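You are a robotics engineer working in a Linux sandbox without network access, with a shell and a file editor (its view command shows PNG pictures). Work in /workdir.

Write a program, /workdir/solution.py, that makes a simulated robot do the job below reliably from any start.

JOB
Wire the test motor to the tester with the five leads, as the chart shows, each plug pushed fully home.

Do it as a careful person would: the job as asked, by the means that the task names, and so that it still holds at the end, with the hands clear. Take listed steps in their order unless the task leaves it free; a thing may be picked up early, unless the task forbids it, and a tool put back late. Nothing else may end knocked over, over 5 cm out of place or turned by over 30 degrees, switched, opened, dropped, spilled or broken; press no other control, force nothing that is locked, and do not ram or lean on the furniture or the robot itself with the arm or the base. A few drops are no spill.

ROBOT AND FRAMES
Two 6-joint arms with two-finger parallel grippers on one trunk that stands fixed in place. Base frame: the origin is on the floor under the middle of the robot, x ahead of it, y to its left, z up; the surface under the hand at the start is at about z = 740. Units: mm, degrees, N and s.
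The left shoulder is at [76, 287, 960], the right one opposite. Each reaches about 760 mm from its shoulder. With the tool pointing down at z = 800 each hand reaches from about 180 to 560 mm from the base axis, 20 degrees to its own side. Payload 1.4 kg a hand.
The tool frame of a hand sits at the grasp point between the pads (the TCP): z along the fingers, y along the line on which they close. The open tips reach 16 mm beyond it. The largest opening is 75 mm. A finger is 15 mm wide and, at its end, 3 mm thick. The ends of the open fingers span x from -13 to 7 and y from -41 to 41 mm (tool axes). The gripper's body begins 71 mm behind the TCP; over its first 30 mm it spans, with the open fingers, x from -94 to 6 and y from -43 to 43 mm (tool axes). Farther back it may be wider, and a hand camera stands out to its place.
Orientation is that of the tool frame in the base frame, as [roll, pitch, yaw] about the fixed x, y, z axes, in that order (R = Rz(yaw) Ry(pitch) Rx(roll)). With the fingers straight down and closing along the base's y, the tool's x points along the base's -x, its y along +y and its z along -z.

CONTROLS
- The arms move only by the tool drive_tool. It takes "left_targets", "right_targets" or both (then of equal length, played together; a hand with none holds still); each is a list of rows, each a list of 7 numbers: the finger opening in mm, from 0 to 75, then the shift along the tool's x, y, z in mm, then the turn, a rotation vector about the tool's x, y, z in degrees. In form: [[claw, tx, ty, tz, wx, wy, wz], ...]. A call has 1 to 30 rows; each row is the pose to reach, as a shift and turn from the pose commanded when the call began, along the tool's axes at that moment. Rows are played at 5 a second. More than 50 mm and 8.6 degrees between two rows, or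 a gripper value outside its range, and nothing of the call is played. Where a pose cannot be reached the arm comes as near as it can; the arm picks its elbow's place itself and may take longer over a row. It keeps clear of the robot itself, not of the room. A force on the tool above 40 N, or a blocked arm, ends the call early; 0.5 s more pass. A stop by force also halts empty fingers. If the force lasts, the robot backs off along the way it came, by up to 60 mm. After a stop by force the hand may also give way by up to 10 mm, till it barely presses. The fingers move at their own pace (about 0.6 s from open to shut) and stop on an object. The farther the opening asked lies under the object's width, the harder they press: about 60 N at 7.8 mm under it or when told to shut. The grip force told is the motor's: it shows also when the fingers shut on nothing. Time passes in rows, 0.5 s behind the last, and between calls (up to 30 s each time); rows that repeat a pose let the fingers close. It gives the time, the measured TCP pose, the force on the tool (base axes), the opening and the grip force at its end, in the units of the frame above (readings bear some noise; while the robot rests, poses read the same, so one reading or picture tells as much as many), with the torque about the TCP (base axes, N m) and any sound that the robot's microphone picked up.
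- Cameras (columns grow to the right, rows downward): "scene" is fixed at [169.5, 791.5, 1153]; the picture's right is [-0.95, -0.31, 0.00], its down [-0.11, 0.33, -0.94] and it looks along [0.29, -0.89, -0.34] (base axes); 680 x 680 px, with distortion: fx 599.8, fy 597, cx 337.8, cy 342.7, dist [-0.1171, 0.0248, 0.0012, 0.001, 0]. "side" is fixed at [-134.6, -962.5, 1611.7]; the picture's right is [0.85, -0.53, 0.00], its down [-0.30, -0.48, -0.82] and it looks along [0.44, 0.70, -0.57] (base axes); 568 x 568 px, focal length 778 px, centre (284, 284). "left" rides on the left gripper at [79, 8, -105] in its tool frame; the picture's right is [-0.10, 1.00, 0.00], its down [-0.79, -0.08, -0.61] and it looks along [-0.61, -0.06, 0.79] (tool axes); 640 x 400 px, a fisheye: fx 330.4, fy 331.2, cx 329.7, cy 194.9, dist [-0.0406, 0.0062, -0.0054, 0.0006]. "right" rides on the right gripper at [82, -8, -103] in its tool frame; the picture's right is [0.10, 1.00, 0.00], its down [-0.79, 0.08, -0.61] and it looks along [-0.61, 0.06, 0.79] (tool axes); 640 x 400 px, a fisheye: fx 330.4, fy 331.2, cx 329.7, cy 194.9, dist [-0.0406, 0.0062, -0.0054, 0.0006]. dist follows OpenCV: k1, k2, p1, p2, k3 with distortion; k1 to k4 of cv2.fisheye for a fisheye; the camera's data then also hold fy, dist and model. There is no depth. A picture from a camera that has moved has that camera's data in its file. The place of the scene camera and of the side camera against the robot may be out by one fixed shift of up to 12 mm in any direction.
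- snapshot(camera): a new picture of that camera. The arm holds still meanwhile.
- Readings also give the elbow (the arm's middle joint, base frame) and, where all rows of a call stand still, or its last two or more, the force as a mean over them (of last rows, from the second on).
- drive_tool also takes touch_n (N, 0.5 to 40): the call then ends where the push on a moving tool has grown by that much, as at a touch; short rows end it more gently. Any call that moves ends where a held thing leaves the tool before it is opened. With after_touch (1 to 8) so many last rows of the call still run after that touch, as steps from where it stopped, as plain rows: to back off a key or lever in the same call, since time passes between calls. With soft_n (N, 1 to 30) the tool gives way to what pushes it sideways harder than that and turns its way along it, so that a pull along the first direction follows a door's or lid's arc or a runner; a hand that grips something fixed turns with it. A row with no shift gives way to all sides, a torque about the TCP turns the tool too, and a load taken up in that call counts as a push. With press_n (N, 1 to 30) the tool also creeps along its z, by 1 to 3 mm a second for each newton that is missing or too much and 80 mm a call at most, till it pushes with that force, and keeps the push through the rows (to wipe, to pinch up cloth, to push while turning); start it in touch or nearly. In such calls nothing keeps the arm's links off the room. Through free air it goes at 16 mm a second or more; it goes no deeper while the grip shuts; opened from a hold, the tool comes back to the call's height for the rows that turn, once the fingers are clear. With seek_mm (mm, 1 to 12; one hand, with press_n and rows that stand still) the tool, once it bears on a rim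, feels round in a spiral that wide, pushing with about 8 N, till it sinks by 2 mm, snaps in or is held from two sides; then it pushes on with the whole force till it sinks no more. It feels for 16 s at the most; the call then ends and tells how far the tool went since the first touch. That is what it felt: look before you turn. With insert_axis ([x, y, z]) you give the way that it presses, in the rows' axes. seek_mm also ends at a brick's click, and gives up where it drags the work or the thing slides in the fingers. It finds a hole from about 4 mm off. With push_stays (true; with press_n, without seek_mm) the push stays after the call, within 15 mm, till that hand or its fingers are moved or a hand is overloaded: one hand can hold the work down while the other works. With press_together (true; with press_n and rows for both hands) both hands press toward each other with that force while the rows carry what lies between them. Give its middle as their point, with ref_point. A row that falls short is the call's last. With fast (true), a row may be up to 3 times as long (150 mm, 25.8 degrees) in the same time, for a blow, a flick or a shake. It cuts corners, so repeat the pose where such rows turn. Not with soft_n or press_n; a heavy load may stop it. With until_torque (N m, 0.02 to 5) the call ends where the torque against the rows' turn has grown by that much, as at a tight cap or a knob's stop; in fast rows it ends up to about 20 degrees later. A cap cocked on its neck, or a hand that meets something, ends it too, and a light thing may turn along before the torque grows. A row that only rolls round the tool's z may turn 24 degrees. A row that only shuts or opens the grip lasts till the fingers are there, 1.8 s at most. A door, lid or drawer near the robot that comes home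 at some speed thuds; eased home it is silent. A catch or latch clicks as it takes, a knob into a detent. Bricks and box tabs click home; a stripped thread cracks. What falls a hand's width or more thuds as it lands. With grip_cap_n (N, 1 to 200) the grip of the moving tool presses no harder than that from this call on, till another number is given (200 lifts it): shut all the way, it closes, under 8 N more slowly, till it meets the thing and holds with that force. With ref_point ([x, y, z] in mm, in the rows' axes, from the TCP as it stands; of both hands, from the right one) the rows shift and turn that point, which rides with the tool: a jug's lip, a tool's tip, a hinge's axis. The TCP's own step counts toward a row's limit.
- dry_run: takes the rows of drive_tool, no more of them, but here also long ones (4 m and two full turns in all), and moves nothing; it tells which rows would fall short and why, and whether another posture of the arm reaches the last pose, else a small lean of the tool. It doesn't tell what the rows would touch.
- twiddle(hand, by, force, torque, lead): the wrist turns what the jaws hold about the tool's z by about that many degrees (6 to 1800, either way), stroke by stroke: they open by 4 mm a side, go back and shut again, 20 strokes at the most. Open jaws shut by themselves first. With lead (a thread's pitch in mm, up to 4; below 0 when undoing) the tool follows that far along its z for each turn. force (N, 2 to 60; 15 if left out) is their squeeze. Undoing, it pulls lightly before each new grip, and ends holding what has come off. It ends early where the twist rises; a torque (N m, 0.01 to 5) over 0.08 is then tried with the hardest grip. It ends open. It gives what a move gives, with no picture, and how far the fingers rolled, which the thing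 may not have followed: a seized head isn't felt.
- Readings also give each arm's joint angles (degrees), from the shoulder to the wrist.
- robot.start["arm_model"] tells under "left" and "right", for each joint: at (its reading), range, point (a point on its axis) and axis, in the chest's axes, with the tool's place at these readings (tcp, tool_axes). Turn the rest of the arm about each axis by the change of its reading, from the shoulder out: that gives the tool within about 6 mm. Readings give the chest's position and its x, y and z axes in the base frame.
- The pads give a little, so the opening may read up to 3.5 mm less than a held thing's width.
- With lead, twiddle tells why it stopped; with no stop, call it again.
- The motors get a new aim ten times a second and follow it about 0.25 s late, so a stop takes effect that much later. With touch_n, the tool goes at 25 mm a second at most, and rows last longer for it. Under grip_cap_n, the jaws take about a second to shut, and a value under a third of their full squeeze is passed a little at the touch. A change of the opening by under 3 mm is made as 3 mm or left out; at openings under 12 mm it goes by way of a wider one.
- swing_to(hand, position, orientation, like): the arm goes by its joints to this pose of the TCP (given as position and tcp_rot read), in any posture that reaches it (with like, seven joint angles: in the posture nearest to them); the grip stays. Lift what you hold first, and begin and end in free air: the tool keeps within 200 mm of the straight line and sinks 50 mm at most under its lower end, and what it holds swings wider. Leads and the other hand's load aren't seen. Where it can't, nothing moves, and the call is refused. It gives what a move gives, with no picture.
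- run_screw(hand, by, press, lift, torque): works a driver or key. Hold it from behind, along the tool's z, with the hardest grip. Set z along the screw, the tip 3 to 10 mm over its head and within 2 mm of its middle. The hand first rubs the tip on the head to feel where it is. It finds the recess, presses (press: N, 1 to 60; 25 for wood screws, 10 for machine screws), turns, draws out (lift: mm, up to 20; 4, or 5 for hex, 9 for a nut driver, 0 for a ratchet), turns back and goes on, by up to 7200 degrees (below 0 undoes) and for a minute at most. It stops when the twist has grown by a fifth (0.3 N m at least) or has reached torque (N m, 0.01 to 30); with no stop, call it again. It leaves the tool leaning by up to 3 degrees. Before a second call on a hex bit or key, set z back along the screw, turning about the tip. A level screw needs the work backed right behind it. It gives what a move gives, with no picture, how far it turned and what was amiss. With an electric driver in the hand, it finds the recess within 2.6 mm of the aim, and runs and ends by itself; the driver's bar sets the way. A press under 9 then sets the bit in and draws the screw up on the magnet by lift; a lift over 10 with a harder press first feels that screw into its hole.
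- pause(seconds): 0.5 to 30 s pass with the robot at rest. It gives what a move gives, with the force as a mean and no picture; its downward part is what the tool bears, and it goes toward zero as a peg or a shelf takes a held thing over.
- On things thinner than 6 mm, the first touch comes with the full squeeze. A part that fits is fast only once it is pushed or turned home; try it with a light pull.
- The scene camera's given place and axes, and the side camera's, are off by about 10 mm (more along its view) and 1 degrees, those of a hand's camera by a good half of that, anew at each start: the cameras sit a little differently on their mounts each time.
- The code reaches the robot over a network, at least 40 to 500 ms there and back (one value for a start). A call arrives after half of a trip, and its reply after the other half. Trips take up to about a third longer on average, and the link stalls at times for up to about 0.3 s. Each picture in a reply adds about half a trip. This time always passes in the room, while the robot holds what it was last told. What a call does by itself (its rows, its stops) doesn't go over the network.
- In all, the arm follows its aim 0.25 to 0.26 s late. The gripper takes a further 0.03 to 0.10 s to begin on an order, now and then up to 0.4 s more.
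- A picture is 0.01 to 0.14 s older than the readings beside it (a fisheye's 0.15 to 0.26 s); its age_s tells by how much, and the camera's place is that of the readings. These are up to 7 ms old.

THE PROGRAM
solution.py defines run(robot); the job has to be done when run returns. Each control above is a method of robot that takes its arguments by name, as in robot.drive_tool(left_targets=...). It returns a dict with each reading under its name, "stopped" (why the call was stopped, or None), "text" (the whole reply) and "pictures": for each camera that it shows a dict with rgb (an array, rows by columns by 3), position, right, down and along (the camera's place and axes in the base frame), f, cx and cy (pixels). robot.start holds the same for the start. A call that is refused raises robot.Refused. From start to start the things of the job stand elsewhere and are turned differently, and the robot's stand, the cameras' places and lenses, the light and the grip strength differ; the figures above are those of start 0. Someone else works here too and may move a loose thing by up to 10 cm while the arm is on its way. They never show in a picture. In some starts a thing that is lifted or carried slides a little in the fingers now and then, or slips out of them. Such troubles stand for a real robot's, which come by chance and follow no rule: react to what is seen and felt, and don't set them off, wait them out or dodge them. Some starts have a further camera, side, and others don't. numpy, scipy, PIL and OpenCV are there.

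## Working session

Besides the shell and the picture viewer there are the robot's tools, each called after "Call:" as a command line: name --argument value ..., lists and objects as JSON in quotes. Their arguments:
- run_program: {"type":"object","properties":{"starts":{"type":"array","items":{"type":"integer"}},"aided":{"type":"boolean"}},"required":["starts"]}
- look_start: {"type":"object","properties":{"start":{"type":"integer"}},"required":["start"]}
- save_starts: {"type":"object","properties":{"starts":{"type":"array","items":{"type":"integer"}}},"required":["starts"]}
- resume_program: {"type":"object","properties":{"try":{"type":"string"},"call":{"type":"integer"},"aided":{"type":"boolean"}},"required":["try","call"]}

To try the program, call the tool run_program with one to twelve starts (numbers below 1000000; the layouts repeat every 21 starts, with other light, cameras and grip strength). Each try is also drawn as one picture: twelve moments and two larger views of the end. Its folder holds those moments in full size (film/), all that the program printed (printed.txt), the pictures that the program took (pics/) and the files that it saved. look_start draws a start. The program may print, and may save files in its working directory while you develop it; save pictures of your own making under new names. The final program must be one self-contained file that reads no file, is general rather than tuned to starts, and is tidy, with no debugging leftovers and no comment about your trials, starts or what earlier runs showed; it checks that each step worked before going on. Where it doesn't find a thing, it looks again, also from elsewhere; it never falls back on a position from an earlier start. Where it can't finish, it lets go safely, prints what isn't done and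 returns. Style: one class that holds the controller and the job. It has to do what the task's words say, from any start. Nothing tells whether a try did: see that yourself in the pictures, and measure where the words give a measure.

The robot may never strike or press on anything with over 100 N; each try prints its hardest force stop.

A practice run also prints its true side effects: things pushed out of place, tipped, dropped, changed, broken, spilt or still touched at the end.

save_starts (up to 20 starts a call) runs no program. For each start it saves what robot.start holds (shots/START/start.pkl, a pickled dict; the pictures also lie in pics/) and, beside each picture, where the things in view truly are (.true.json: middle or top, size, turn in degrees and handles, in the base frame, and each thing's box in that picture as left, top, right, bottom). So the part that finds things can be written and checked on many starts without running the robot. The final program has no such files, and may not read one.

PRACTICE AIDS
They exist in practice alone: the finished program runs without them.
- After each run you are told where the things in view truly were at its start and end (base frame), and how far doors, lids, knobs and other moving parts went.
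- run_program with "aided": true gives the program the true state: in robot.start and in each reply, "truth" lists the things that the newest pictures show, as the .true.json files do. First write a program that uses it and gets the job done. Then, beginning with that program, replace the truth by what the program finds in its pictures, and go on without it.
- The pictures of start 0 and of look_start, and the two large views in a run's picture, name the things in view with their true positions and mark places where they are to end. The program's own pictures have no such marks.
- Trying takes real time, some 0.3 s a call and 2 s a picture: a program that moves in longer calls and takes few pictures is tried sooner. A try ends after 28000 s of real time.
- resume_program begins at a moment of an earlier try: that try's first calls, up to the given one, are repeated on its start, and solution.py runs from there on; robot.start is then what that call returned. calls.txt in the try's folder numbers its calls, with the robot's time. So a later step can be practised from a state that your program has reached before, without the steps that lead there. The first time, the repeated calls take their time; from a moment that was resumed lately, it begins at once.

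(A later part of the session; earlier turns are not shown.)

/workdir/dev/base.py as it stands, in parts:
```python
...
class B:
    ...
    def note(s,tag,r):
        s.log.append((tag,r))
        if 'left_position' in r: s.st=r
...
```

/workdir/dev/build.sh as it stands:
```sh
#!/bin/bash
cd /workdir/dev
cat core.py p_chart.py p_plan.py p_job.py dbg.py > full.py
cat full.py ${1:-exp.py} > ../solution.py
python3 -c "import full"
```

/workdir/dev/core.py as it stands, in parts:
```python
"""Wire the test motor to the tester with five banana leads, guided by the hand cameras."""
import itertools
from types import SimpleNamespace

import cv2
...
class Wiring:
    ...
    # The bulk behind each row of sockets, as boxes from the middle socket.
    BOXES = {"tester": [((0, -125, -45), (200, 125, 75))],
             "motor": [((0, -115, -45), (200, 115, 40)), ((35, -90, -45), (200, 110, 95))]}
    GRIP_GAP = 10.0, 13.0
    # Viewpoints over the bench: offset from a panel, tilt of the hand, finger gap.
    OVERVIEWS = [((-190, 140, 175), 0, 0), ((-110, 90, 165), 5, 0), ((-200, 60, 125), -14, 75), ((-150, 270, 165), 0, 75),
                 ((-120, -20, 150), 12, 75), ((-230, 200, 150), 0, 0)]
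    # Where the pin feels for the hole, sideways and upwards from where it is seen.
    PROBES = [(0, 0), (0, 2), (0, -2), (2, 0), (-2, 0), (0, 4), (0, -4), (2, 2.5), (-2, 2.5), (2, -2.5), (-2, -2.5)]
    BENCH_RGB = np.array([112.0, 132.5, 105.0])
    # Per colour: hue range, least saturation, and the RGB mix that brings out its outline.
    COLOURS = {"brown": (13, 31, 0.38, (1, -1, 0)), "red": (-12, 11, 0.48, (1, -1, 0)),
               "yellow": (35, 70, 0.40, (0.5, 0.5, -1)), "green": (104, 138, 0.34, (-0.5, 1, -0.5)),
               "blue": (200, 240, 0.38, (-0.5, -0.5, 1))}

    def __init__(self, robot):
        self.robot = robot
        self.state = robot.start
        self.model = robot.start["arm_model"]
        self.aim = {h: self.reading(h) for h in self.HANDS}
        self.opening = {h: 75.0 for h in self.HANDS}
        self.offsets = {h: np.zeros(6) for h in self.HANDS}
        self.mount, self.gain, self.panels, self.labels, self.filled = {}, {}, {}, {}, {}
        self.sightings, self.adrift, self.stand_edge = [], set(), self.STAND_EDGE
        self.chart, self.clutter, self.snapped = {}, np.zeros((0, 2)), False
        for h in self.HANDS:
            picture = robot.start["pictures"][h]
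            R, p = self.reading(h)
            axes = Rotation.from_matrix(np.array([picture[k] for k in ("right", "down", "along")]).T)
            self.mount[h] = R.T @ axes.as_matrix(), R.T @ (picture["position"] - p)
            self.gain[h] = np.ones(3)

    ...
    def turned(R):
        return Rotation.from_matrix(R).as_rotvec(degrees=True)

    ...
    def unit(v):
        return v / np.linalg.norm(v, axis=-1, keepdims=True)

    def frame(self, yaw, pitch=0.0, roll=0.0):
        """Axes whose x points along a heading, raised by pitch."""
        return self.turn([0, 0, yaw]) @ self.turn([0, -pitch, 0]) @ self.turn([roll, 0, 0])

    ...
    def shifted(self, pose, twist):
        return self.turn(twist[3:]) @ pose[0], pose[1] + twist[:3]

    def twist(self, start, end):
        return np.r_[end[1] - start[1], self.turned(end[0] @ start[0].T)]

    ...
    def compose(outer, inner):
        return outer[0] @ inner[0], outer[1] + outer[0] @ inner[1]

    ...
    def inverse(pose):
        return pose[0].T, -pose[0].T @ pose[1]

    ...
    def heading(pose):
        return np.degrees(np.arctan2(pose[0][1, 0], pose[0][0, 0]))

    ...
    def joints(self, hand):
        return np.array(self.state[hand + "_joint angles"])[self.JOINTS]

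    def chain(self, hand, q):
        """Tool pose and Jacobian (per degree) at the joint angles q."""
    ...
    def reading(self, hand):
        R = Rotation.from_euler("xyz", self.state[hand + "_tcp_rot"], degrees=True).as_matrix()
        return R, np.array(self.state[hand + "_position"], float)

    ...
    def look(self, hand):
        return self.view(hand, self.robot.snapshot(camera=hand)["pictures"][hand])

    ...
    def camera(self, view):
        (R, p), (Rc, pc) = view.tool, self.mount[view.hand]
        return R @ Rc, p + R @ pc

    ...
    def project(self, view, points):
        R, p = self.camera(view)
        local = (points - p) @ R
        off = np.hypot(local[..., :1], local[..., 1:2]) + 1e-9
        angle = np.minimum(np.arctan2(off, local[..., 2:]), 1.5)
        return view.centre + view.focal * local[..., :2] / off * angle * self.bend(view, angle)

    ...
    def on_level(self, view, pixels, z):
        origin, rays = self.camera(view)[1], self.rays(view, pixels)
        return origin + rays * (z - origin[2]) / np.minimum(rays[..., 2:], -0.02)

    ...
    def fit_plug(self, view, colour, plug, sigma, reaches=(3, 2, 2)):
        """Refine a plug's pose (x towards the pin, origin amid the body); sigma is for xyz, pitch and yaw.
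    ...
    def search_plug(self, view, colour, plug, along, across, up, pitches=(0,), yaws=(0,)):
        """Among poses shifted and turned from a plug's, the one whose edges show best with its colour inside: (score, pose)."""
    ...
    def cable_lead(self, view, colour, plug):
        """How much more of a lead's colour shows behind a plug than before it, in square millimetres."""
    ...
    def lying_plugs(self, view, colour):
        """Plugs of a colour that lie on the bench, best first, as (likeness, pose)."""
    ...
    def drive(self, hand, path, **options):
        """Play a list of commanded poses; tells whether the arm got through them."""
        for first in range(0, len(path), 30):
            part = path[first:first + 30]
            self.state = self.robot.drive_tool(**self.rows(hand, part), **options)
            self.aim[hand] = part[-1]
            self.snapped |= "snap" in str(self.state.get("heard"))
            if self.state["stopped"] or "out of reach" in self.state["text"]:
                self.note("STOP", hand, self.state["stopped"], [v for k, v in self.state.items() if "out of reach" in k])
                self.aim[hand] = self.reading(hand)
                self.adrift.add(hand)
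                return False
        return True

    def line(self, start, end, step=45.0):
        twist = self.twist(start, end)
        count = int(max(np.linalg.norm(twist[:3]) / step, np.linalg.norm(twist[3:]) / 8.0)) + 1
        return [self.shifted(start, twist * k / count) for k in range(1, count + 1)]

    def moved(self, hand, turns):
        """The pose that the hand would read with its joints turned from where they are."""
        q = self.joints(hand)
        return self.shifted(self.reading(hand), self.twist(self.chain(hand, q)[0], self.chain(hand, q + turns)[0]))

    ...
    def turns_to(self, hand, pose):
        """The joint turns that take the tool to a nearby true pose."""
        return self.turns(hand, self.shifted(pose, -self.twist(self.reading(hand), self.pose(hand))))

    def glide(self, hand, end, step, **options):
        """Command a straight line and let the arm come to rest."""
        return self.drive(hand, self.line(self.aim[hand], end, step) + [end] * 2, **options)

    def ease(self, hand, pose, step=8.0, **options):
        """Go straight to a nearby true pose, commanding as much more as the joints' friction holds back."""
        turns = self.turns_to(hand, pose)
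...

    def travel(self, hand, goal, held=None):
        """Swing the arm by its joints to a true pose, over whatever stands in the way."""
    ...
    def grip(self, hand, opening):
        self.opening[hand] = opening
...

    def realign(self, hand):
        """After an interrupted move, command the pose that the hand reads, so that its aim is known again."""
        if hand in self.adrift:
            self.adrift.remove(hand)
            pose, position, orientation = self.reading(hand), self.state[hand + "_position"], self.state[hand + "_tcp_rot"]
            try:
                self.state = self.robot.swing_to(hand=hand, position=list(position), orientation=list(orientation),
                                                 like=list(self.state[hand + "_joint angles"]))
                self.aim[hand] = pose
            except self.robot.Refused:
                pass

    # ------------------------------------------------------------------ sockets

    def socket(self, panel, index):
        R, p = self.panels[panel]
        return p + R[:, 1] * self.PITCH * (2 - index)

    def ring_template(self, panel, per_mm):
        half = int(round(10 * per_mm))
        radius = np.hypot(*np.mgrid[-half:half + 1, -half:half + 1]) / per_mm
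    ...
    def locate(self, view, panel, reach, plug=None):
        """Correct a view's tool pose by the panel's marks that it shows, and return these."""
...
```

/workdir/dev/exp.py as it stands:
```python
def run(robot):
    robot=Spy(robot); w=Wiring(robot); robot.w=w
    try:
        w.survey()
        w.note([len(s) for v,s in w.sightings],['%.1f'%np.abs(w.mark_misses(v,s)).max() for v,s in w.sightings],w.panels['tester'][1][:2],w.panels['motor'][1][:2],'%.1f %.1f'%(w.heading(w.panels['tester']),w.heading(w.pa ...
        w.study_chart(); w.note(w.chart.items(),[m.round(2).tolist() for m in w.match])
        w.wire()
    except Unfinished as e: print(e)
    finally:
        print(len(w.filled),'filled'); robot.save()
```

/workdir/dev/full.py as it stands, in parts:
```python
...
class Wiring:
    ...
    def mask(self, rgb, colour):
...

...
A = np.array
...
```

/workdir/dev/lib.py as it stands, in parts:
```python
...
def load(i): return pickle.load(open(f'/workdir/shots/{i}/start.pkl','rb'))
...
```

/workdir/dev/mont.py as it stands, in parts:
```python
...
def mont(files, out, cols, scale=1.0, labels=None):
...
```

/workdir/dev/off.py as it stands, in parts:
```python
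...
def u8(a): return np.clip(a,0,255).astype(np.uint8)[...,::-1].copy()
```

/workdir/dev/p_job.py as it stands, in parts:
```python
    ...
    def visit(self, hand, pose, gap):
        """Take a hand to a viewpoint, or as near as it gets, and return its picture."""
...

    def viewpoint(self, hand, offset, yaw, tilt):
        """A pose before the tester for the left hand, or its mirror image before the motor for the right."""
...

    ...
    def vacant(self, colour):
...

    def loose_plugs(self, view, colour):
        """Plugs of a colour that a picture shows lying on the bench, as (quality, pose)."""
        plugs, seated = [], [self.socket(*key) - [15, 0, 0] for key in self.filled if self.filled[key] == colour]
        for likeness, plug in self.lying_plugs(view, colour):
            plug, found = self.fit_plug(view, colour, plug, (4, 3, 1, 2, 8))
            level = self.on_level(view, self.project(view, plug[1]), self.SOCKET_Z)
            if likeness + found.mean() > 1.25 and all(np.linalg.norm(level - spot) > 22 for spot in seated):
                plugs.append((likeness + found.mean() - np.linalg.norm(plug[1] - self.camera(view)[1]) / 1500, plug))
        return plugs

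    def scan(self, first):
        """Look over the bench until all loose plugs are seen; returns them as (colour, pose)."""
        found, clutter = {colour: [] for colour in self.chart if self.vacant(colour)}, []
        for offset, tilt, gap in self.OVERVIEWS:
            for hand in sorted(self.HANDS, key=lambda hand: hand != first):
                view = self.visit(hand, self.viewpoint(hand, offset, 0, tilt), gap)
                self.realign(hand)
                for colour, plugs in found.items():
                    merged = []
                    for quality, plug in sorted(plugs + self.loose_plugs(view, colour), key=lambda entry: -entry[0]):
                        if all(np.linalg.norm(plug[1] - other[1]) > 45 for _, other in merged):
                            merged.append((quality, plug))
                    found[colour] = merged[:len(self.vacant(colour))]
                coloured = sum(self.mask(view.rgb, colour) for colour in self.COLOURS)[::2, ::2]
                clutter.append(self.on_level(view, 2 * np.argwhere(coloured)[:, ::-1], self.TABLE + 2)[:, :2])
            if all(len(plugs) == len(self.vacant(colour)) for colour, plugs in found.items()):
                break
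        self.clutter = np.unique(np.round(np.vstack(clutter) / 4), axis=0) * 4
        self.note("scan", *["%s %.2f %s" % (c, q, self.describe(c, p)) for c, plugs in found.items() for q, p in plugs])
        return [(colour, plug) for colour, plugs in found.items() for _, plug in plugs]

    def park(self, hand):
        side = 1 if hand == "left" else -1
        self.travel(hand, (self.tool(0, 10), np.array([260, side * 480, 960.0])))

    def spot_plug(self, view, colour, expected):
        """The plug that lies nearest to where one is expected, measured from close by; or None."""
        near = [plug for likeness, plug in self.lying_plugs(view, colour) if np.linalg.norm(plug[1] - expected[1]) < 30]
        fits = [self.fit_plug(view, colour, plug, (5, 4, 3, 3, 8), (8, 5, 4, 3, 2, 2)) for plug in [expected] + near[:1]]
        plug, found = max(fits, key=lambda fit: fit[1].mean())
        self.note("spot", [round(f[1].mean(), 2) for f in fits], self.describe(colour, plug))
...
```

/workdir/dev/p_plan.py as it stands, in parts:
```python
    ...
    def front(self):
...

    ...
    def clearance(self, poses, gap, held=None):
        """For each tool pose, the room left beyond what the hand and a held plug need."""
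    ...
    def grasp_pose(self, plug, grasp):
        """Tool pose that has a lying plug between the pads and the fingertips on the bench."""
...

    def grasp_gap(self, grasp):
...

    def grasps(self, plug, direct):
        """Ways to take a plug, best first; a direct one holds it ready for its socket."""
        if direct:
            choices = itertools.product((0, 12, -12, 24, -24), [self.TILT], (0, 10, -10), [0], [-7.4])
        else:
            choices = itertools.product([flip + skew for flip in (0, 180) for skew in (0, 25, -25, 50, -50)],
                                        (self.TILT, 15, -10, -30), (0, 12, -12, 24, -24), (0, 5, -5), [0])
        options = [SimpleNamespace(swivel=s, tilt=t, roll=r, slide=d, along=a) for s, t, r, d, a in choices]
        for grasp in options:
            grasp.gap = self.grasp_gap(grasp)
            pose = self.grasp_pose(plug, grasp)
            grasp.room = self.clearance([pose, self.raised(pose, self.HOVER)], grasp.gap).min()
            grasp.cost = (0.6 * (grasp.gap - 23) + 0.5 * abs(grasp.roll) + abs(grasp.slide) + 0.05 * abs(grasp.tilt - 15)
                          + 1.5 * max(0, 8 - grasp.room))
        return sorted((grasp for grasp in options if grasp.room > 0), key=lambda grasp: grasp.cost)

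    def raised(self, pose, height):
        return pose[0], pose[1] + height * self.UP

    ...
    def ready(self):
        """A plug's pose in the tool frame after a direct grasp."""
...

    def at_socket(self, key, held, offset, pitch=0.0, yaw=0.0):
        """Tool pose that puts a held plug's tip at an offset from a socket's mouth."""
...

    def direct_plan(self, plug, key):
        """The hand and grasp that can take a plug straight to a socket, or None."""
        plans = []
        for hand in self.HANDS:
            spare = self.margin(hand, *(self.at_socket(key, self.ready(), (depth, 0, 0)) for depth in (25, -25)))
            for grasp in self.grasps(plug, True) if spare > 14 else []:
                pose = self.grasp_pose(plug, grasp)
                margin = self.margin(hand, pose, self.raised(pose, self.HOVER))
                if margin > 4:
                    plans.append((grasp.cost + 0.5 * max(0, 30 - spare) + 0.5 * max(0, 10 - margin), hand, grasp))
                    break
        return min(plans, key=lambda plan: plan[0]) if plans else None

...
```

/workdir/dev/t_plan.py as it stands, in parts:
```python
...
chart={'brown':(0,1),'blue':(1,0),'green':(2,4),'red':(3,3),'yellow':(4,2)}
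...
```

```bash
cd /workdir/dev && cat > t13.py <<'EOF'
from off import *
import full,copy
rows=pickle.load(open('/workdir/cks/rows.pkl','rb')); A=np.array([r[2:] for r in rows]); st=np.array([r[0][0]!='r' for r in rows])
for name,m in(('start TP',st&(A[:,0]<45)),('start FP',st&(A[:,0]>=45)),('run TP<12',~st&(A[:,0]<12)),('run FP',~st&(A[:,0]>=45))):
    print(name,m.sum(),'dist lk sc f cl'); print(np.percentile(A[m][:,1:6],[0,2,10,50,90,100],axis=0).T.round(2).tolist())
dd,V,items=pickle.load(open('/workdir/cks/v021.pkl','rb')); w=full.Wiring.__new__(full.Wiring); w.__dict__.update(dd)
ims=[]
for n in (389,391):
    v=V[n]; m=sum(w.mask(v.rgb,c) for c in w.COLOURS)
    ims+=[u8(v.rgb)[::-1,::-1].copy(),u8(v.rgb*(.25+.75*m)[...,None])[::-1,::-1].copy()]
mont(ims,'/workdir/view/a.png',2,1,['389','','391',''])
EOF
python3 t13.py
```

```text
start TP 410 dist lk sc f cl
[[267.06, 386.48, 403.92, 454.24, 511.25, 530.35], [0.49, 0.58, 0.75, 0.99, 1.0, 1.0], [0.29, 0.4, 0.63, 0.76, 0.79, 0.8], [0.17, 0.37, 0.6, 0.88, 0.97, 1.0], [-85.67, -3.68, 38.24, 84.99, 143.49, 178.51]]
start FP 594 dist lk sc f cl
[[293.55, 396.06, 413.43, 456.16, 506.6, 530.43], [0.45, 0.48, 0.56, 0.64, 0.72, 1.0], [0.19, 0.26, 0.31, 0.42, 0.59, 0.8], [0.1, 0.15, 0.2, 0.37, 0.6, 1.0], [-146.02, -29.14, -7.1, 31.19, 112.0, 242.75]]
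run TP<12 130 dist lk sc f cl
[[304.85, 306.34, 324.63, 352.48, 440.79, 533.57], [0.51, 0.57, 0.71, 1.0, 1.0, 1.0], [0.41, 0.5, 0.56, 0.74, 0.79, 0.79], [0.32, 0.39, 0.5, 0.85, 0.97, 1.0], [-44.02, 6.43, 37.36, 80.3, 118.93, 151.44]]
run FP 423 dist lk sc f cl
[[328.83, 336.22, 398.36, 461.29, 513.05, 530.96], [0.45, 0.5, 0.54, 0.65, 0.78, 0.92], [0.21, 0.3, 0.34, 0.49, 0.67, 0.78], [0.1, 0.18, 0.23, 0.45, 0.65, 0.82], [-80.99, -52.32, -7.3, 51.26, 124.76, 277.35]]
```

View /workdir/view/a.png

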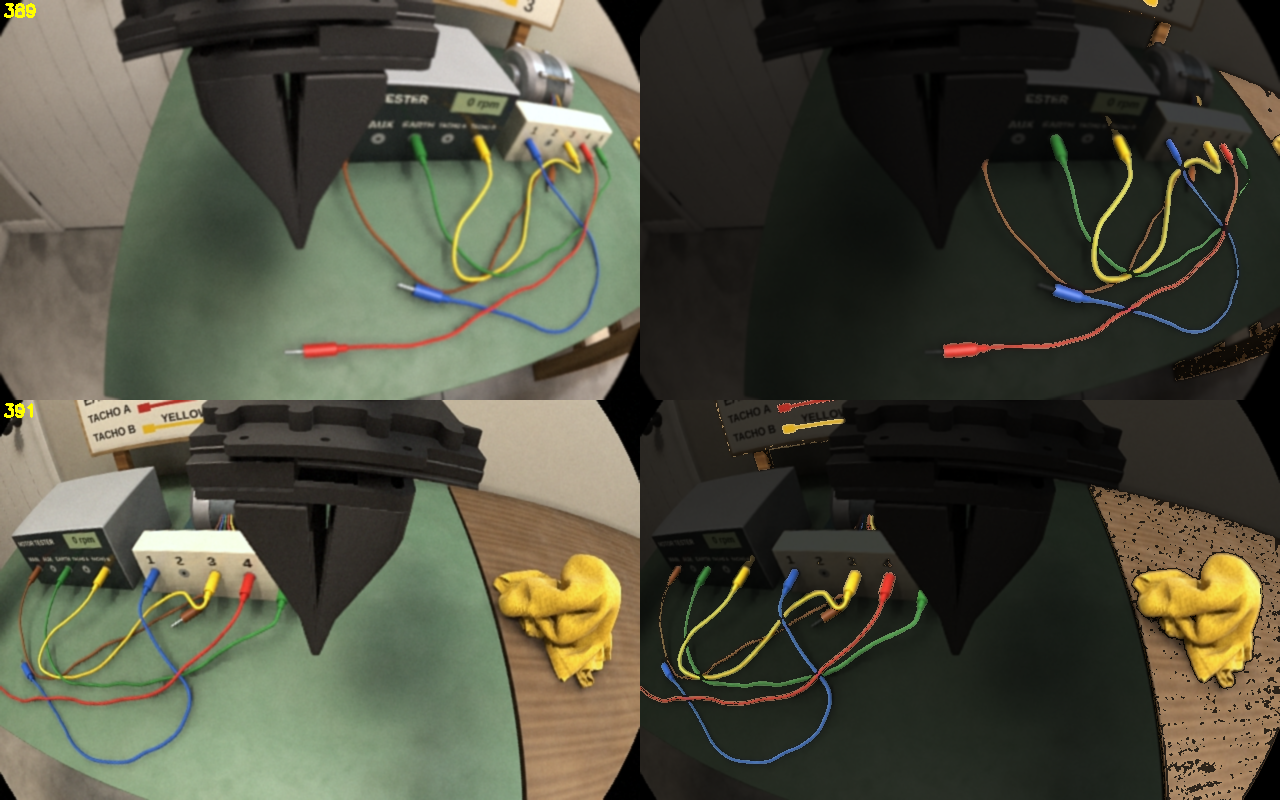

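```bash
cd /workdir/dev && python3 - <<'EOF'
s=open('core.py').read()
s=s.replace('''        self.sightings, self.adrift, self.stand_edge = [], set(), self.STAND_EDGE
        self.chart, self.clutter, self.snapped = {}, np.zeros((0, 2)), False
''','''        self.sightings, self.stand_edge, self.snapped = [], self.STAND_EDGE, False
        self.chart, self.clutter, self.phantoms, self.failures = {}, {}, [], Counter()
''').replace('import itertools\n','import itertools\nfrom collections import Counter\n')
s=s.replace("                self.adrift.add(hand)\n","")
a=s.index('    def realign('); b=s.index('    # ------------------------------------------------------------------ sockets')
s=s[:a]+'''    def realign(self, hand):
        """Command the pose that the hand reads: relative moves let the commanded pose stray from the one on record."""
        pose, position, orientation = self.reading(hand), self.state[hand + "_position"], self.state[hand + "_tcp_rot"]
        try:
            self.state = self.robot.swing_to(hand=hand, position=list(position), orientation=list(orientation),
                                             like=list(self.state[hand + "_joint angles"]))
            self.aim[hand] = pose
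        except self.robot.Refused:
            self.note("REFUSED realign")

'''+s[b:]
s=s.replace("PROBES = [(0, 0), (0, 2), (0, -2), (2, 0), (-2, 0), (0, 4), (0, -4), (2, 2.5), (-2, 2.5), (2, -2.5), (-2, -2.5)]","PROBES = [(0, 0), (0, -2), (0, 2), (2, 0), (-2, 0), (0, -4), (0, 4)]")
open('core.py','w').write(s)

s=open('p_plan.py').read()
a=s.index('    def grasps('); b=s.index('    def raised(')
s=s[:a]+'''    def crowding(self, colour, pose, gap):
        """How much of the other leads lies where the fingertips come down."""
        R, p = pose
        others = np.vstack([points for name, points in self.clutter.items() if name != colour])
        offsets = others - (p + R @ [1, 0, 13])[:2]
        across = self.unit(R[:2, 1])
        return np.sum((np.abs(offsets @ across) < gap / 2 + 5) & (np.abs(offsets @ [-across[1], across[0]]) < 9))

    def grasps(self, colour, plug, direct):
        """Ways to take a plug, best first; a direct one holds it ready for its socket."""
        if direct:
            choices = itertools.product((0, 12, -12, 24, -24), [self.TILT], (0, 10, -10), [0], [-7.4])
        else:
            swivels = [flip + skew for flip in (0, 180) for skew in (0, 25, -25, 50, -50)]
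            tilts = self.TILT, 15, -10, -30
            choices = [*itertools.product(swivels, tilts, (0, 12, -12, 24, -24), (0, 5, -5), [0]),
                       *itertools.product(swivels, tilts, [0], [0], (8, -8))]
        options = [SimpleNamespace(swivel=s, tilt=t, roll=r, slide=d, along=a) for s, t, r, d, a in choices]
        for grasp in options:
            grasp.gap = self.grasp_gap(grasp)
            pose = self.grasp_pose(plug, grasp)
            grasp.room = self.clearance([pose, self.raised(pose, self.HOVER)], grasp.gap).min()
            grasp.cost = (0.6 * (grasp.gap - 23) + 0.5 * abs(grasp.roll) + abs(grasp.slide) + 0.05 * abs(grasp.tilt - 15)
                          + 0.2 * abs(grasp.along) * (not direct) + 1.5 * max(0, 8 - grasp.room)
                          + 0.4 * self.crowding(colour, pose, grasp.gap))
        return sorted((grasp for grasp in options if grasp.room > 0), key=lambda grasp: grasp.cost)

'''+s[b:]
a=s.index('    def direct_plan(')
s=s[:a]+'''    def socket_margin(self, hand, key):
        return self.margin(hand, *(self.at_socket(key, self.ready(), (depth, 0, 0)) for depth in (25, -25)))

    def direct_plan(self, colour, plug, key):
        """The hand and grasp that can take a plug straight to a socket, or None."""
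        plans, grasps = [], self.grasps(colour, plug, True)
        for hand in self.HANDS:
            spare = self.socket_margin(hand, key)
            for grasp in grasps if spare > 14 else []:
                pose = self.grasp_pose(plug, grasp)
                margin = self.margin(hand, pose, self.raised(pose, self.HOVER))
                if margin > 4:
                    cost = grasp.cost + 0.5 * max(0, 30 - spare) + 0.5 * max(0, 10 - margin)
                    plans.append(SimpleNamespace(hand=hand, grasp=grasp, spot=None, cost=cost))
                    break
        return min(plans, key=lambda plan: plan.cost, default=None)

    def free_spots(self, colour, plug, key, others):
        """Poses on the bench from which a plug could be taken straight to a socket, nearest first."""
        spots, clutter = [], np.vstack([points for name, points in self.clutter.items() if name != colour])
        inward = -np.sign(plug[1][1] - np.mean([pose[1][1] for pose in self.panels.values()]))
        for x, dy, turn in itertools.product(np.arange(self.front() - 90, 250, -20), (0, 30, -30, 60, -60, 100, -100),
                                             (0, 30, 60, 90)):
            yaw = self.heading(plug) * (1 - turn / max(abs(self.heading(plug)), turn + 1))
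            spot = self.frame(yaw), np.array([x, plug[1][1] + inward * dy, self.LYING_Z])
            if x > self.front() - 260 and all(np.linalg.norm(spot[1] - other[1]) > 50 for other in others):
                axis = spot[1][:2] + np.outer([-15, 0, 15], spot[0][:2, 0])
                room = np.linalg.norm(clutter[:, None] - axis, axis=2).min(initial=30)
                spots.append((0.1 * np.linalg.norm(spot[1] - plug[1]) + 0.1 * turn + max(0, 22 - room), spot))
        for _, spot in sorted(spots, key=lambda spot: spot[0]):
            plan = self.direct_plan(colour, spot, key)
            if plan and plan.cost < 11:
                yield spot

    def shift_plan(self, colour, plug, key, others):
        """The hand, grasp and free spot for laying a plug where it can be taken directly, or None."""
        takes = ((hand, grasp) for grasp in self.grasps(colour, plug, False) for hand in self.HANDS
                 if self.margin(hand, *(self.raised(self.grasp_pose(plug, grasp), h) for h in (0, self.HOVER))) > 6)
        takes = list(itertools.islice(takes, 16))
        skip = (self.failures[key] // 2 * 3) % max(len(takes), 1)
        spots = list(itertools.islice(self.free_spots(colour, plug, key, others), 6 if takes else 0))
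        for (hand, grasp), spot in itertools.product(takes[skip:] + takes[:skip], spots):
            pose = self.grasp_pose(spot, grasp)
            if self.clearance([pose], grasp.gap)[0] > 5 and self.margin(hand, pose, self.raised(pose, self.HOVER)) > 3:
                return SimpleNamespace(hand=hand, grasp=grasp, spot=spot)
        return None

    def rake_plan(self, plug):
        """The hand and poses (start, over the plug, end) for drawing a plug out from under the robot's stand, or None."""
        hands = self.HANDS if plug[1][1] > 0 else self.HANDS[::-1]
        for behind, tilt, yaw, hand in itertools.product((20, 15, 10), (-28, -35), (0, 15, -15), hands):
            R, outward = self.tool(yaw, tilt), self.frame(yaw)[:, 0]
            over = R, plug[1] - behind * outward - R @ [-4.5, 0, 16]
            poses = (R, over[1] - 45 * R[:, 2]), over, (R, over[1] + 70 * outward)
            if plug[1][0] < self.stand_edge + 50 and self.clearance(poses, 14).min() > 0 and self.margin(hand, *poses) > 4:
                return hand, poses
        return None
'''
open('p_plan.py','w').write(s)

s=open('p_job.py').read()
a=s.index('    def loose_plugs(')
s=s[:a]+'''    def loose_plugs(self, view, colour):
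        """Plugs of a colour that a picture shows lying on the bench, as (quality, pose); a clear one rates about 2.5."""
        plugs, seated = [], [self.socket(*key) - [15, 0, 0] for key in self.filled if self.filled[key] == colour]
        for likeness, plug in self.lying_plugs(view, colour):
            score, plug = self.search_plug(view, colour, plug, range(-4, 5), range(-2, 3), [0], yaws=range(-8, 9, 4))
            plug, found = self.fit_plug(view, colour, plug, (2, 1, 1, 1, 4))
            level = self.on_level(view, self.project(view, plug[1]), self.SOCKET_Z)
            doubts = sum(name == colour and np.linalg.norm(plug[1] - place) < 25 for name, place in self.phantoms)
            quality = likeness + score + found - 0.25 * doubts - (np.linalg.norm(plug[1] - self.camera(view)[1]) - 350) / 800
            if quality > 1.5 and all(np.linalg.norm(level - seat) > 22 for seat in seated):
                plugs.append((quality, self.facing(view, colour, plug)))
        return plugs

    def facing(self, view, colour, plug):
        """The plug's pose, turned round if the cable shows at its front."""
        return (plug[0] @ self.frame(180), plug[1]) if self.cable_lead(view, colour, plug) < -10 else plug

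    def scan(self, first, thorough):
        """Look over the bench for loose plugs, as (colour, pose): for all of them if thorough, else for some."""
        found = {colour: [] for colour in self.chart if self.vacant(colour)}
        clutter = {colour: [np.zeros((0, 2))] for colour in self.COLOURS}
        for offset, tilt, gap in self.OVERVIEWS:
            for hand in sorted(self.HANDS, key=lambda hand: hand != first):
                view = self.visit(hand, self.viewpoint(hand, offset, 0, tilt), gap)
                for colour, plugs in found.items():
                    merged = []
                    for quality, plug in sorted(plugs + self.loose_plugs(view, colour), key=lambda entry: -entry[0]):
                        if all(np.linalg.norm(plug[1] - other[1]) > 45 for _, other in merged):
                            merged.append((quality, plug))
                    found[colour] = merged[:len(self.vacant(colour))]
                for colour, points in clutter.items():
                    spots = self.on_level(view, np.argwhere(self.mask(view.rgb, colour))[:, ::-1], self.TABLE + 3)
                    points.append(spots[np.linalg.norm(spots - self.camera(view)[1], axis=1) < 440, :2])
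            sure = [(colour, plug) for colour, plugs in found.items() for quality, plug in plugs if quality > 2.1]
            if len(sure) >= (10 - len(self.filled) if thorough else 1):
                break
        self.clutter = {colour: np.unique(np.round(np.vstack(points) / 4), axis=0) * 4 for colour, points in clutter.items()}
        self.note("scan", *["%s %.2f %s" % (c, q, self.describe(c, p)) for c, plugs in found.items() for q, p in plugs])
        return [(colour, plug) for colour, plugs in found.items() for _, plug in plugs] if thorough or not sure else sure

    def park(self, hand):
        pose = self.tool(0, 10), np.array([260, 480 if hand == "left" else -480, 960.0])
        if np.linalg.norm(self.pose(hand)[1] - pose[1]) > 30:
            self.travel(hand, pose)

    def spot_plug(self, hand, colour, expected):
        """Measure from close by the plug that lies about where one is expected; None if there is none."""
        view = self.look(hand)
        score, plug = self.search_plug(view, colour, expected, np.arange(-27, 28, 1.5), range(-16, 17), [0], yaws=range(-20, 21, 5))
        plug, found = self.fit_plug(view, colour, plug, (5, 3, 3, 1, 4), (3, 3, 2, 2))
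        self.note("spot %.2f %.2f %.0f" % (score, found, self.cable_lead(view, colour, plug)), self.describe(colour, plug))
        if score < 0.42 or found < 0.35:
            self.phantoms.append((colour, expected[1]))
            return None
        plug = self.facing(view, colour, plug)
        return self.frame(self.heading(plug)), plug[1]

    def take(self, hand, colour, plug, grasp):
        """From above a lying plug, close the fingers on it and lift it; returns its pose in the tool frame, or None."""
        pose = self.grasp_pose(plug, grasp)
        goal = above = self.raised(pose, 17)
        for _ in range(3):
            self.ease(hand, goal)
            miss = self.twist(self.pose(hand), above)
            if abs(miss[:3] @ pose[0][:, 1]) < 1.7 and np.linalg.norm(miss[:2]) < 4:
                break
            goal = self.shifted(goal, 0.5 * miss)
        self.ease(hand, self.raised(pose, -7), 5)
        self.note("down", self.twist(pose, self.pose(hand)))
        gap = self.grip(hand, 0)
        held = self.gripped(self.pose(hand), plug)
        self.note("gap", gap, self.describe_held(held))
        if not self.GRIP_GAP[0] < gap < self.GRIP_GAP[1]:
            self.grip(hand, grasp.gap)
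            held = None
        self.ease(hand, self.raised(pose, self.HOVER))
        return held

    def gripped(self, tool, plug):
        """A plug's pose in the tool frame once the pads have centred and straightened it."""
        R, p = self.compose(self.inverse(tool), plug)
        axis = self.unit(R[:, 0] * [1, 0, 1])
        return np.c_[axis, [0, 1, 0], np.cross(axis, [0, 1, 0])], p * [1, 0, 1]

    def held_plug(self, view, colour, held, refine=False):
        """A plug's pose in the fingers, measured anew if it has slid; None if it has gone."""
        if view.gap < self.GRIP_GAP[0] - 1:
            return None
        plug = self.compose(view.tool, held)
        if refine:
            plug = self.search_plug(view, colour, plug, [0], (-0.7, 0, 0.7), np.arange(-4, 4.1, 0.5))[1]
            plug = self.fit_plug(view, colour, plug, (2.5, 0.7, 1.5, 0.6, 1.5))[0]
        stayed = self.search_plug(view, colour, plug, [0], (-0.4, 0, 0.4), (-0.4, 0, 0.4))[0]
        slid, other = self.search_plug(view, colour, plug, (-6, 0, 6), (-0.7, 0, 0.7), np.arange(-9, 9.1, 0.6), range(-30, 31, 3))
        if slid > stayed + 0.09:
            plug = self.fit_plug(view, colour, other, (3, 0.7, 1.5, 2, 1.5))[0]
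        held = self.compose(self.inverse(view.tool), plug)
        if refine or slid > stayed + 0.05:
            self.note("held %.2f %.2f" % (stayed, slid), self.describe_held(held))
        return held if max(stayed, slid) > 0.33 else None

    def lay_down(self, hand, held, pose):
        self.travel(hand, self.raised(pose, self.HOVER), held)
        self.ease(hand, self.raised(pose, -2), 6)
        self.grip(hand, 26)
        self.ease(hand, self.raised(pose, self.HOVER))

    def rake(self, colour, plug):
        """Draw a plug away from the robot's stand under the fingertips; returns the hand that was used, or None."""
        plan = self.rake_plan(plug)
        if not plan:
            return None
        hand, poses = plan
        self.note("RAKE", colour, hand, poses[1][1])
        self.park(self.other(hand))
        self.opening[hand] = 14
        self.travel(hand, (poses[0][0], poses[0][1] + [25, 0, 15]))
        self.realign(hand)
        plug = self.spot_plug(hand, colour, plug)
        plan = plug and self.rake_plan(plug)
        if plan and plan[0] == hand:
            start, over, end = plan[1]
            self.ease(hand, start)
            self.ease(hand, self.raised(over, -4), 6)
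            self.note("over", self.twist(over, self.pose(hand)))
            self.glide(hand, (self.aim[hand][0], self.aim[hand][1] + end[1] - over[1]), 6)
            self.note("raked", self.twist(end, self.pose(hand)))
            self.ease(hand, self.raised(end, self.HOVER))
        return hand

    # ------------------------------------------------------------------ plugging in

    def new_task(self, hand, colour, key, held):
        """A plug on its way into a socket; bias is the hand's error as seen, lead what its commands have to add."""
        return SimpleNamespace(hand=hand, colour=colour, key=key, held=held, bias=np.zeros(6), lead=np.zeros(6))

    def tool_pose(self, task):
        return self.shifted(self.pose(task.hand), task.bias)

    def tip(self, task):
        """The held plug's tip from its socket's mouth, in the panel's axes."""
        R, p = self.compose(self.tool_pose(task), task.held)
        return (p + (self.HALF + self.PIN) * R[:, 0] - self.socket(*task.key)) @ self.panels[task.key[0]][0]

    def sight_panel(self, task, reach):
        """Take a picture and let the panel's marks correct where the hand is thought to be."""
        view = self.look(task.hand)
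        view.tool = self.tool_pose(task)
        view.marks = self.locate(view, task.key[0], reach, task.held)
        task.bias = self.twist(self.pose(task.hand), view.tool)
        return view

    def sight_plug(self, task, reach):
        """Measure hand and plug before the socket; tells whether the plug still sits well enough in the fingers."""
        view = self.sight_panel(task, reach)
        held = self.held_plug(view, task.colour, task.held)
        if not held:
            return False
        task.held, home = held, self.at_socket(task.key, held, (self.PIN, 0, 0))
        self.note("sight", len(view.marks), task.key in view.marks, "tip", self.tip(task), "bias", task.bias,
                  self.describe(task.colour, self.compose(view.tool, task.held)))
        R, p = self.compose(self.inverse(self.ready()), held)
        return abs(self.turned(R)[1]) < 9 and p[2] > -4.8 and self.clearance([home], 12)[0] > -4

    def aim_turns(self, task, offset):
        return self.turns_to(task.hand, self.shifted(self.at_socket(task.key, task.held, offset), task.lead - task.bias))

    def run_up(self, task, offset):
        """Come up to the socket from behind, each joint turning one way only, so that friction acts alike every time."""
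        turns = self.aim_turns(task, offset)
        run = turns - self.aim_turns(task, offset - [15, 0, 0])
        drag, run = np.sign(run) * self.FRICTION, np.sign(run) * np.maximum(np.abs(run), 1)
        back = self.moved(task.hand, turns - run - drag)
        forth = [self.moved(task.hand, turns - run * share + drag) for share in (0.8, 0.6, 0.4, 0.2, 0, 0, 0)]
        self.drive(task.hand, self.line(self.aim[task.hand], back, 12) + [back] * 2 + forth)

    def press(self, task, side, stages, step, hold=1):
        """Push the plug through stages of (depth, force); the soft joints are commanded past by what the force bends them."""
        hand, rows = task.hand, [self.aim[task.hand]]
        drag = np.sign(self.aim_turns(task, [-3, *side]) - self.aim_turns(task, [-18, *side])) * self.FRICTION
        for depth, force in stages:
            turns, push = self.aim_turns(task, [depth, *side]), force * self.panels[task.key[0]][0][:, 0]
            (R, _), jacobian = self.chain(hand, self.joints(hand) + turns)
            lever = R @ (task.held[1] + (self.HALF + self.PIN) * task.held[0][:, 0])
            torques = np.degrees(jacobian[:3]).T @ push + jacobian[3:].T @ np.cross(lever, push)
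            rows += self.line(rows[-1], self.moved(hand, turns + drag + torques / self.STIFFNESS), step)
        self.drive(hand, rows[1:] + rows[-1:] * hold)
        self.note("press", stages[-1], "tip", self.tip(task), "SNAP" * self.snapped)
        return self.tip(task)

    def relax(self, hand):
        """Take the load off the arm, leaving the hand where it is."""
        if np.linalg.norm(self.aim[hand][1] - self.reading(hand)[1]) > 1:
            self.glide(hand, self.reading(hand), 30)

    def find_hole(self, task):
        """Line the pin up by sight and feel for the hole; tells whether the pin went in."""
        for probe in self.PROBES:
            offset = np.array([-3, probe[0], probe[1] + 0.3])
            for _ in range(4):
                self.run_up(task, offset)
                if not self.sight_plug(task, 8):
                    return False
                miss = self.tip(task) - offset
                if np.hypot(*miss[1:]) < 0.8 and abs(miss[0]) < 3:
                    break
                task.lead += 0.8 * self.twist(self.tool_pose(task), self.at_socket(task.key, task.held, offset))
            touch = self.press(task, offset[1:], ((3, 1), (6, 3.5)), 5.5)[0]
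            depth = self.press(task, offset[1:], ((8, 5), (12, 8)), 8, 2)[0]
            if depth > 7 and depth - touch > 4.5 or depth > 13 or self.snapped:
                return True
            self.relax(task.hand)
        return False

    def push_home(self, task, forces):
        """One firm push along the line that the pin has taken."""
        tip = self.tip(task)
        self.press(task, tip[1:] + [0, 1], [(min(tip[0] + force / 4, 22), force) for force in forces], 45, 3)
        self.relax(task.hand)

    def seated_plug(self, task):
        """Stand back from a socket and measure its plug: (gap to the panel, pose), or None if there is none."""
        R, mouth = self.panels[task.key[0]][0], self.socket(*task.key)
        tool = self.tool(self.heading((R, mouth)), 20)
        back = tool, mouth + R @ [-38, 0, 45] - tool @ self.FINGERTIP
        task.held = None
        if np.linalg.norm(self.pose(task.hand)[1] - back[1]) > 75 or self.pose(task.hand)[1][2] > back[1][2] - 25:
            self.travel(task.hand, back)
        else:
            self.glide(task.hand, self.moved(task.hand, self.turns_to(task.hand, back)), 14)
            self.drive(task.hand, [self.aim[task.hand]])
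        view, home = self.sight_panel(task, 10), (R, mouth - self.HALF * R[:, 0])
        score, plug = self.search_plug(view, task.colour, home, np.arange(-16, 3.1, 0.5), (-0.7, 0, 0.7), [0])
        plug = self.fit_plug(view, task.colour, plug, (2, 0.5, 0.3, 0.5, 1))[0]
        gap = (home[1] - plug[1]) @ R[:, 0]
        self.note("seat", task.key, len(view.marks), "%.2f" % score, gap, self.describe(task.colour, plug))
        return (gap, plug) if score > 0.42 else None

    def secure(self, task):
        """See that a socket's plug is fully home, and take hold again to push it there if it is not; tells whether it is."""
        for attempt in range(4):
            seen = self.seated_plug(task)
            if not seen:
                del self.filled[task.key]
                return False
            gap, plug = seen
            if gap < 2.7 or attempt == 3:
                return gap < 2.7
            self.realign(task.hand)
            task.lead = np.zeros(6)
            for rise in (17, 17, -1):
                pose = self.at_socket(task.key, self.ready(), (self.PIN - gap, 0, rise))
                self.ease(task.hand, self.shifted(pose, -task.bias), 6)
            if self.grip(task.hand, 0) > self.GRIP_GAP[0]:
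                task.held = self.gripped(self.tool_pose(task), plug)
                self.push_home(task, (2, 4, 8, 12, 16, 20, 24, 24 + 2 * attempt))
            self.grip(task.hand, 26)

    def insert(self, task):
        """Carry a held plug to its socket and push it in; tells whether it has been left there."""
        self.travel(task.hand, self.at_socket(task.key, task.held, (-25, 0, 3)), task.held)
        self.realign(task.hand)
        self.snapped = False
        if self.sight_plug(task, 14) and self.find_hole(task):
            self.push_home(task, (12, 16, 20, 24))
            if self.snapped or self.sight_plug(task, 8) and self.tip(task)[0] > 7:
                self.grip(task.hand, 26)
                self.filled[task.key] = task.colour
                return True
        self.relax(task.hand)
        R, p = self.pose(task.hand)
        for _ in range(3):
            self.ease(task.hand, (R, p - [25 + max(self.tip(task)[0], -25), 0, 0]))
            if self.tip(task)[0] < -12:
                break
            p = p - [20, 0, 0]
        return False

    # ------------------------------------------------------------------ the job

    def other(self, hand):
        return self.HANDS[hand == "left"]

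    def destination(self, colour, plug, plugs):
        """The socket for a plug: of a lead's two loose ends, the one on the tester's side goes to the tester."""
        keys = self.vacant(colour)
        sides = [other[1][1] for name, other in plugs if name == colour and other is not plug]
        divide = sides[0] if sides else np.mean([self.socket(*key)[1] for key in keys])
        return max(keys, key=lambda key: np.sign(plug[1][1] - divide) * self.socket(*key)[1])

    def nearness(self, plug):
        """How far a plug lies from the bench under the sockets, where plugged leads would cover it."""
        local = np.array([(plug[1] - p) @ R for R, p in self.panels.values()])
        return np.hypot(np.maximum(-62 - local[:, 0], 0), np.maximum(np.abs(local[:, 1]) - 135, 0)).min()

    def plan(self, colour, plug, key, others):
        """How to go on with a plug: straight to its socket if that can be done, else to a better place on the bench."""
        direct = self.direct_plan(colour, plug, key)
        blocking = self.nearness(plug) == 0 and any(self.nearness(other) == 0 for other in others)
        if direct and not blocking and self.failures[key] % 3 != 2:
            return direct
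        return self.shift_plan(colour, plug, key, others) or direct

    def work_on(self, colour, plug, key, others):
        """Plug one end in, or else move it to where that can be done next; returns the hand that was used, or None."""
        hand = None
        for _ in range(4):
            plan = self.plan(colour, plug, key, others)
            if not plan:
                self.failures[key] += 1
                return self.rake(colour, plug) or hand
            hand, grasp = plan.hand, plan.grasp
            self.note("PLAN", colour, key, hand, vars(grasp), plan.spot and (plan.spot[1], self.heading(plan.spot)))
            self.park(self.other(hand))
            self.opening[hand] = grasp.gap
            self.travel(hand, self.raised(self.grasp_pose(plug, grasp), self.HOVER))
            self.realign(hand)
            expected, plug = plug, self.spot_plug(hand, colour, plug)
            if not plug:
                break
            pose, change = self.grasp_pose(plug, grasp), self.twist(expected, plug)
            if (np.linalg.norm(change[:3]) < 18 and abs(change[5]) < 12 and self.margin(hand, pose) > 1
                    and self.clearance([pose], grasp.gap)[0] > -6):
                if self.carry(plan, colour, plug, key):
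                    return hand
                break
        self.failures[key] += 1
        return hand

    def carry(self, plan, colour, plug, key):
        """Take the plug under the hand and bring it where the plan says; tells whether it got there."""
        hand, grasp = plan.hand, plan.grasp
        held = self.take(hand, colour, plug, grasp)
        if not held:
            return False
        if plan.spot:
            self.lay_down(hand, held, self.grasp_pose(plan.spot, grasp))
            self.failures[key] += self.failures[key] % 3 == 2
            return True
        task = self.new_task(hand, colour, key, self.held_plug(self.look(hand), colour, held, True))
        if task.held and self.insert(task):
            self.secure(task)
            return key in self.filled
        if self.state[hand + "_finger_gap"] > 2:
            self.lay_down(hand, held, self.grasp_pose(plug, grasp))
        return False

    def inspect(self):
        """Look at every plug once more, and push home any that has come loose; returns the sockets that are not done."""
        hand, undone = None, [key for keys in self.chart.values() for key in keys]
        for key in sorted(self.filled, key=lambda key: self.socket(*key)[1]):
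            if not hand or self.socket_margin(hand, key) < 20:
                hand = max(self.HANDS, key=lambda hand: self.socket_margin(hand, key))
                self.park(self.other(hand))
                self.opening[hand] = 26
            if self.secure(self.new_task(hand, self.filled[key], key, None)):
                undone.remove(key)
        self.park(hand or "left")
        return undone

    def wire(self, hand="left"):
        """Plug in one end after another; returns the sockets that are not done."""
        thorough = True
        for _ in range(45):
            if len(self.filled) == 10:
                undone = self.inspect()
                if len(self.filled) == 10:
                    return undone
            self.note("MARK", hand)
            plugs = self.scan(hand, thorough)
            jobs = [(colour, plug, self.destination(colour, plug, plugs)) for colour, plug in plugs]
            jobs.sort(key=lambda job: (self.failures[job[2]] // 3, self.nearness(job[1])))
            used = None
            for colour, plug, key in jobs:
                used = self.failures[key] < 12 and self.work_on(colour, plug, key, [p for _, p in plugs if p is not plug])
                if used:
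                    break
            if thorough and not used:
                break
            hand, thorough = used or hand, not used or self.failures[key] > 2
        return self.inspect()
'''
open('p_job.py','w').write(s)
s=open('exp.py').read()
s=s.replace("        w.wire()\n","        print('undone',w.wire(),dict(w.failures))\n")
open('exp.py','w').write(s)
EOF
./build.sh; cat t_plan.py; grep -n "refused\|Refused" dbg.py
```

```text
from off import *
import time
L=pickle.load(open('layouts.pkl','rb')); P=pickle.load(open('panels.pkl','rb'))
chart={'brown':(0,1),'blue':(1,0),'green':(2,4),'red':(3,3),'yellow':(4,2)}
for k in map(int,sys.argv[1:]):
    w=mk(load(k),'full'); w.clutter=np.zeros((0,2))
    w.panels={'tester':(np.eye(3),np.array([P[k][0],P[k][1],785.])),'motor':(np.eye(3),np.array([P[k][0],P[k][1]-273,785.]))}
    pl=[(c,(w.frame(h),np.array([p[0],p[1],746.5]))) for c,p,h in L[k][1]]
    out=[]; t=time.time()
    for c,p in pl:
        key=('tester',chart[c][0]) if p[0][1,0]>0 else ('motor',chart[c][1])
        d=w.direct_plan(p,key)
        if d: out.append('%s%s%d/%d'%('' if (d[1]=='left')==(key[0]=='tester') else 'x',d[1][0],d[2].swivel,d[2].roll))
        else:
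            s=w.shift_plan(p,key,[q for _,q in pl if q is not p])
            out.append('[%s %d,%d: '%(c,p[1][0]-P[k][0],p[1][1])+('%s sw%d t%d r%d s%d ->%d,%d,%d]'%(s[0][0],s[1].swivel,s[1].tilt,s[1].roll,s[1].slide,s[2][1][0]-P[k][0],s[2][1][1],w.heading(s[2])) if s else 'NONE]'))
    print(k,P[k],'%.0fs'%(time.time()-t),*out)
8:        s.r = robot; s.start = robot.start; s.Refused = robot.Refused; s.n = 0; s.log = []; s.truth = robot.start.get('truth'); s.w = None; s.ck = {}
```

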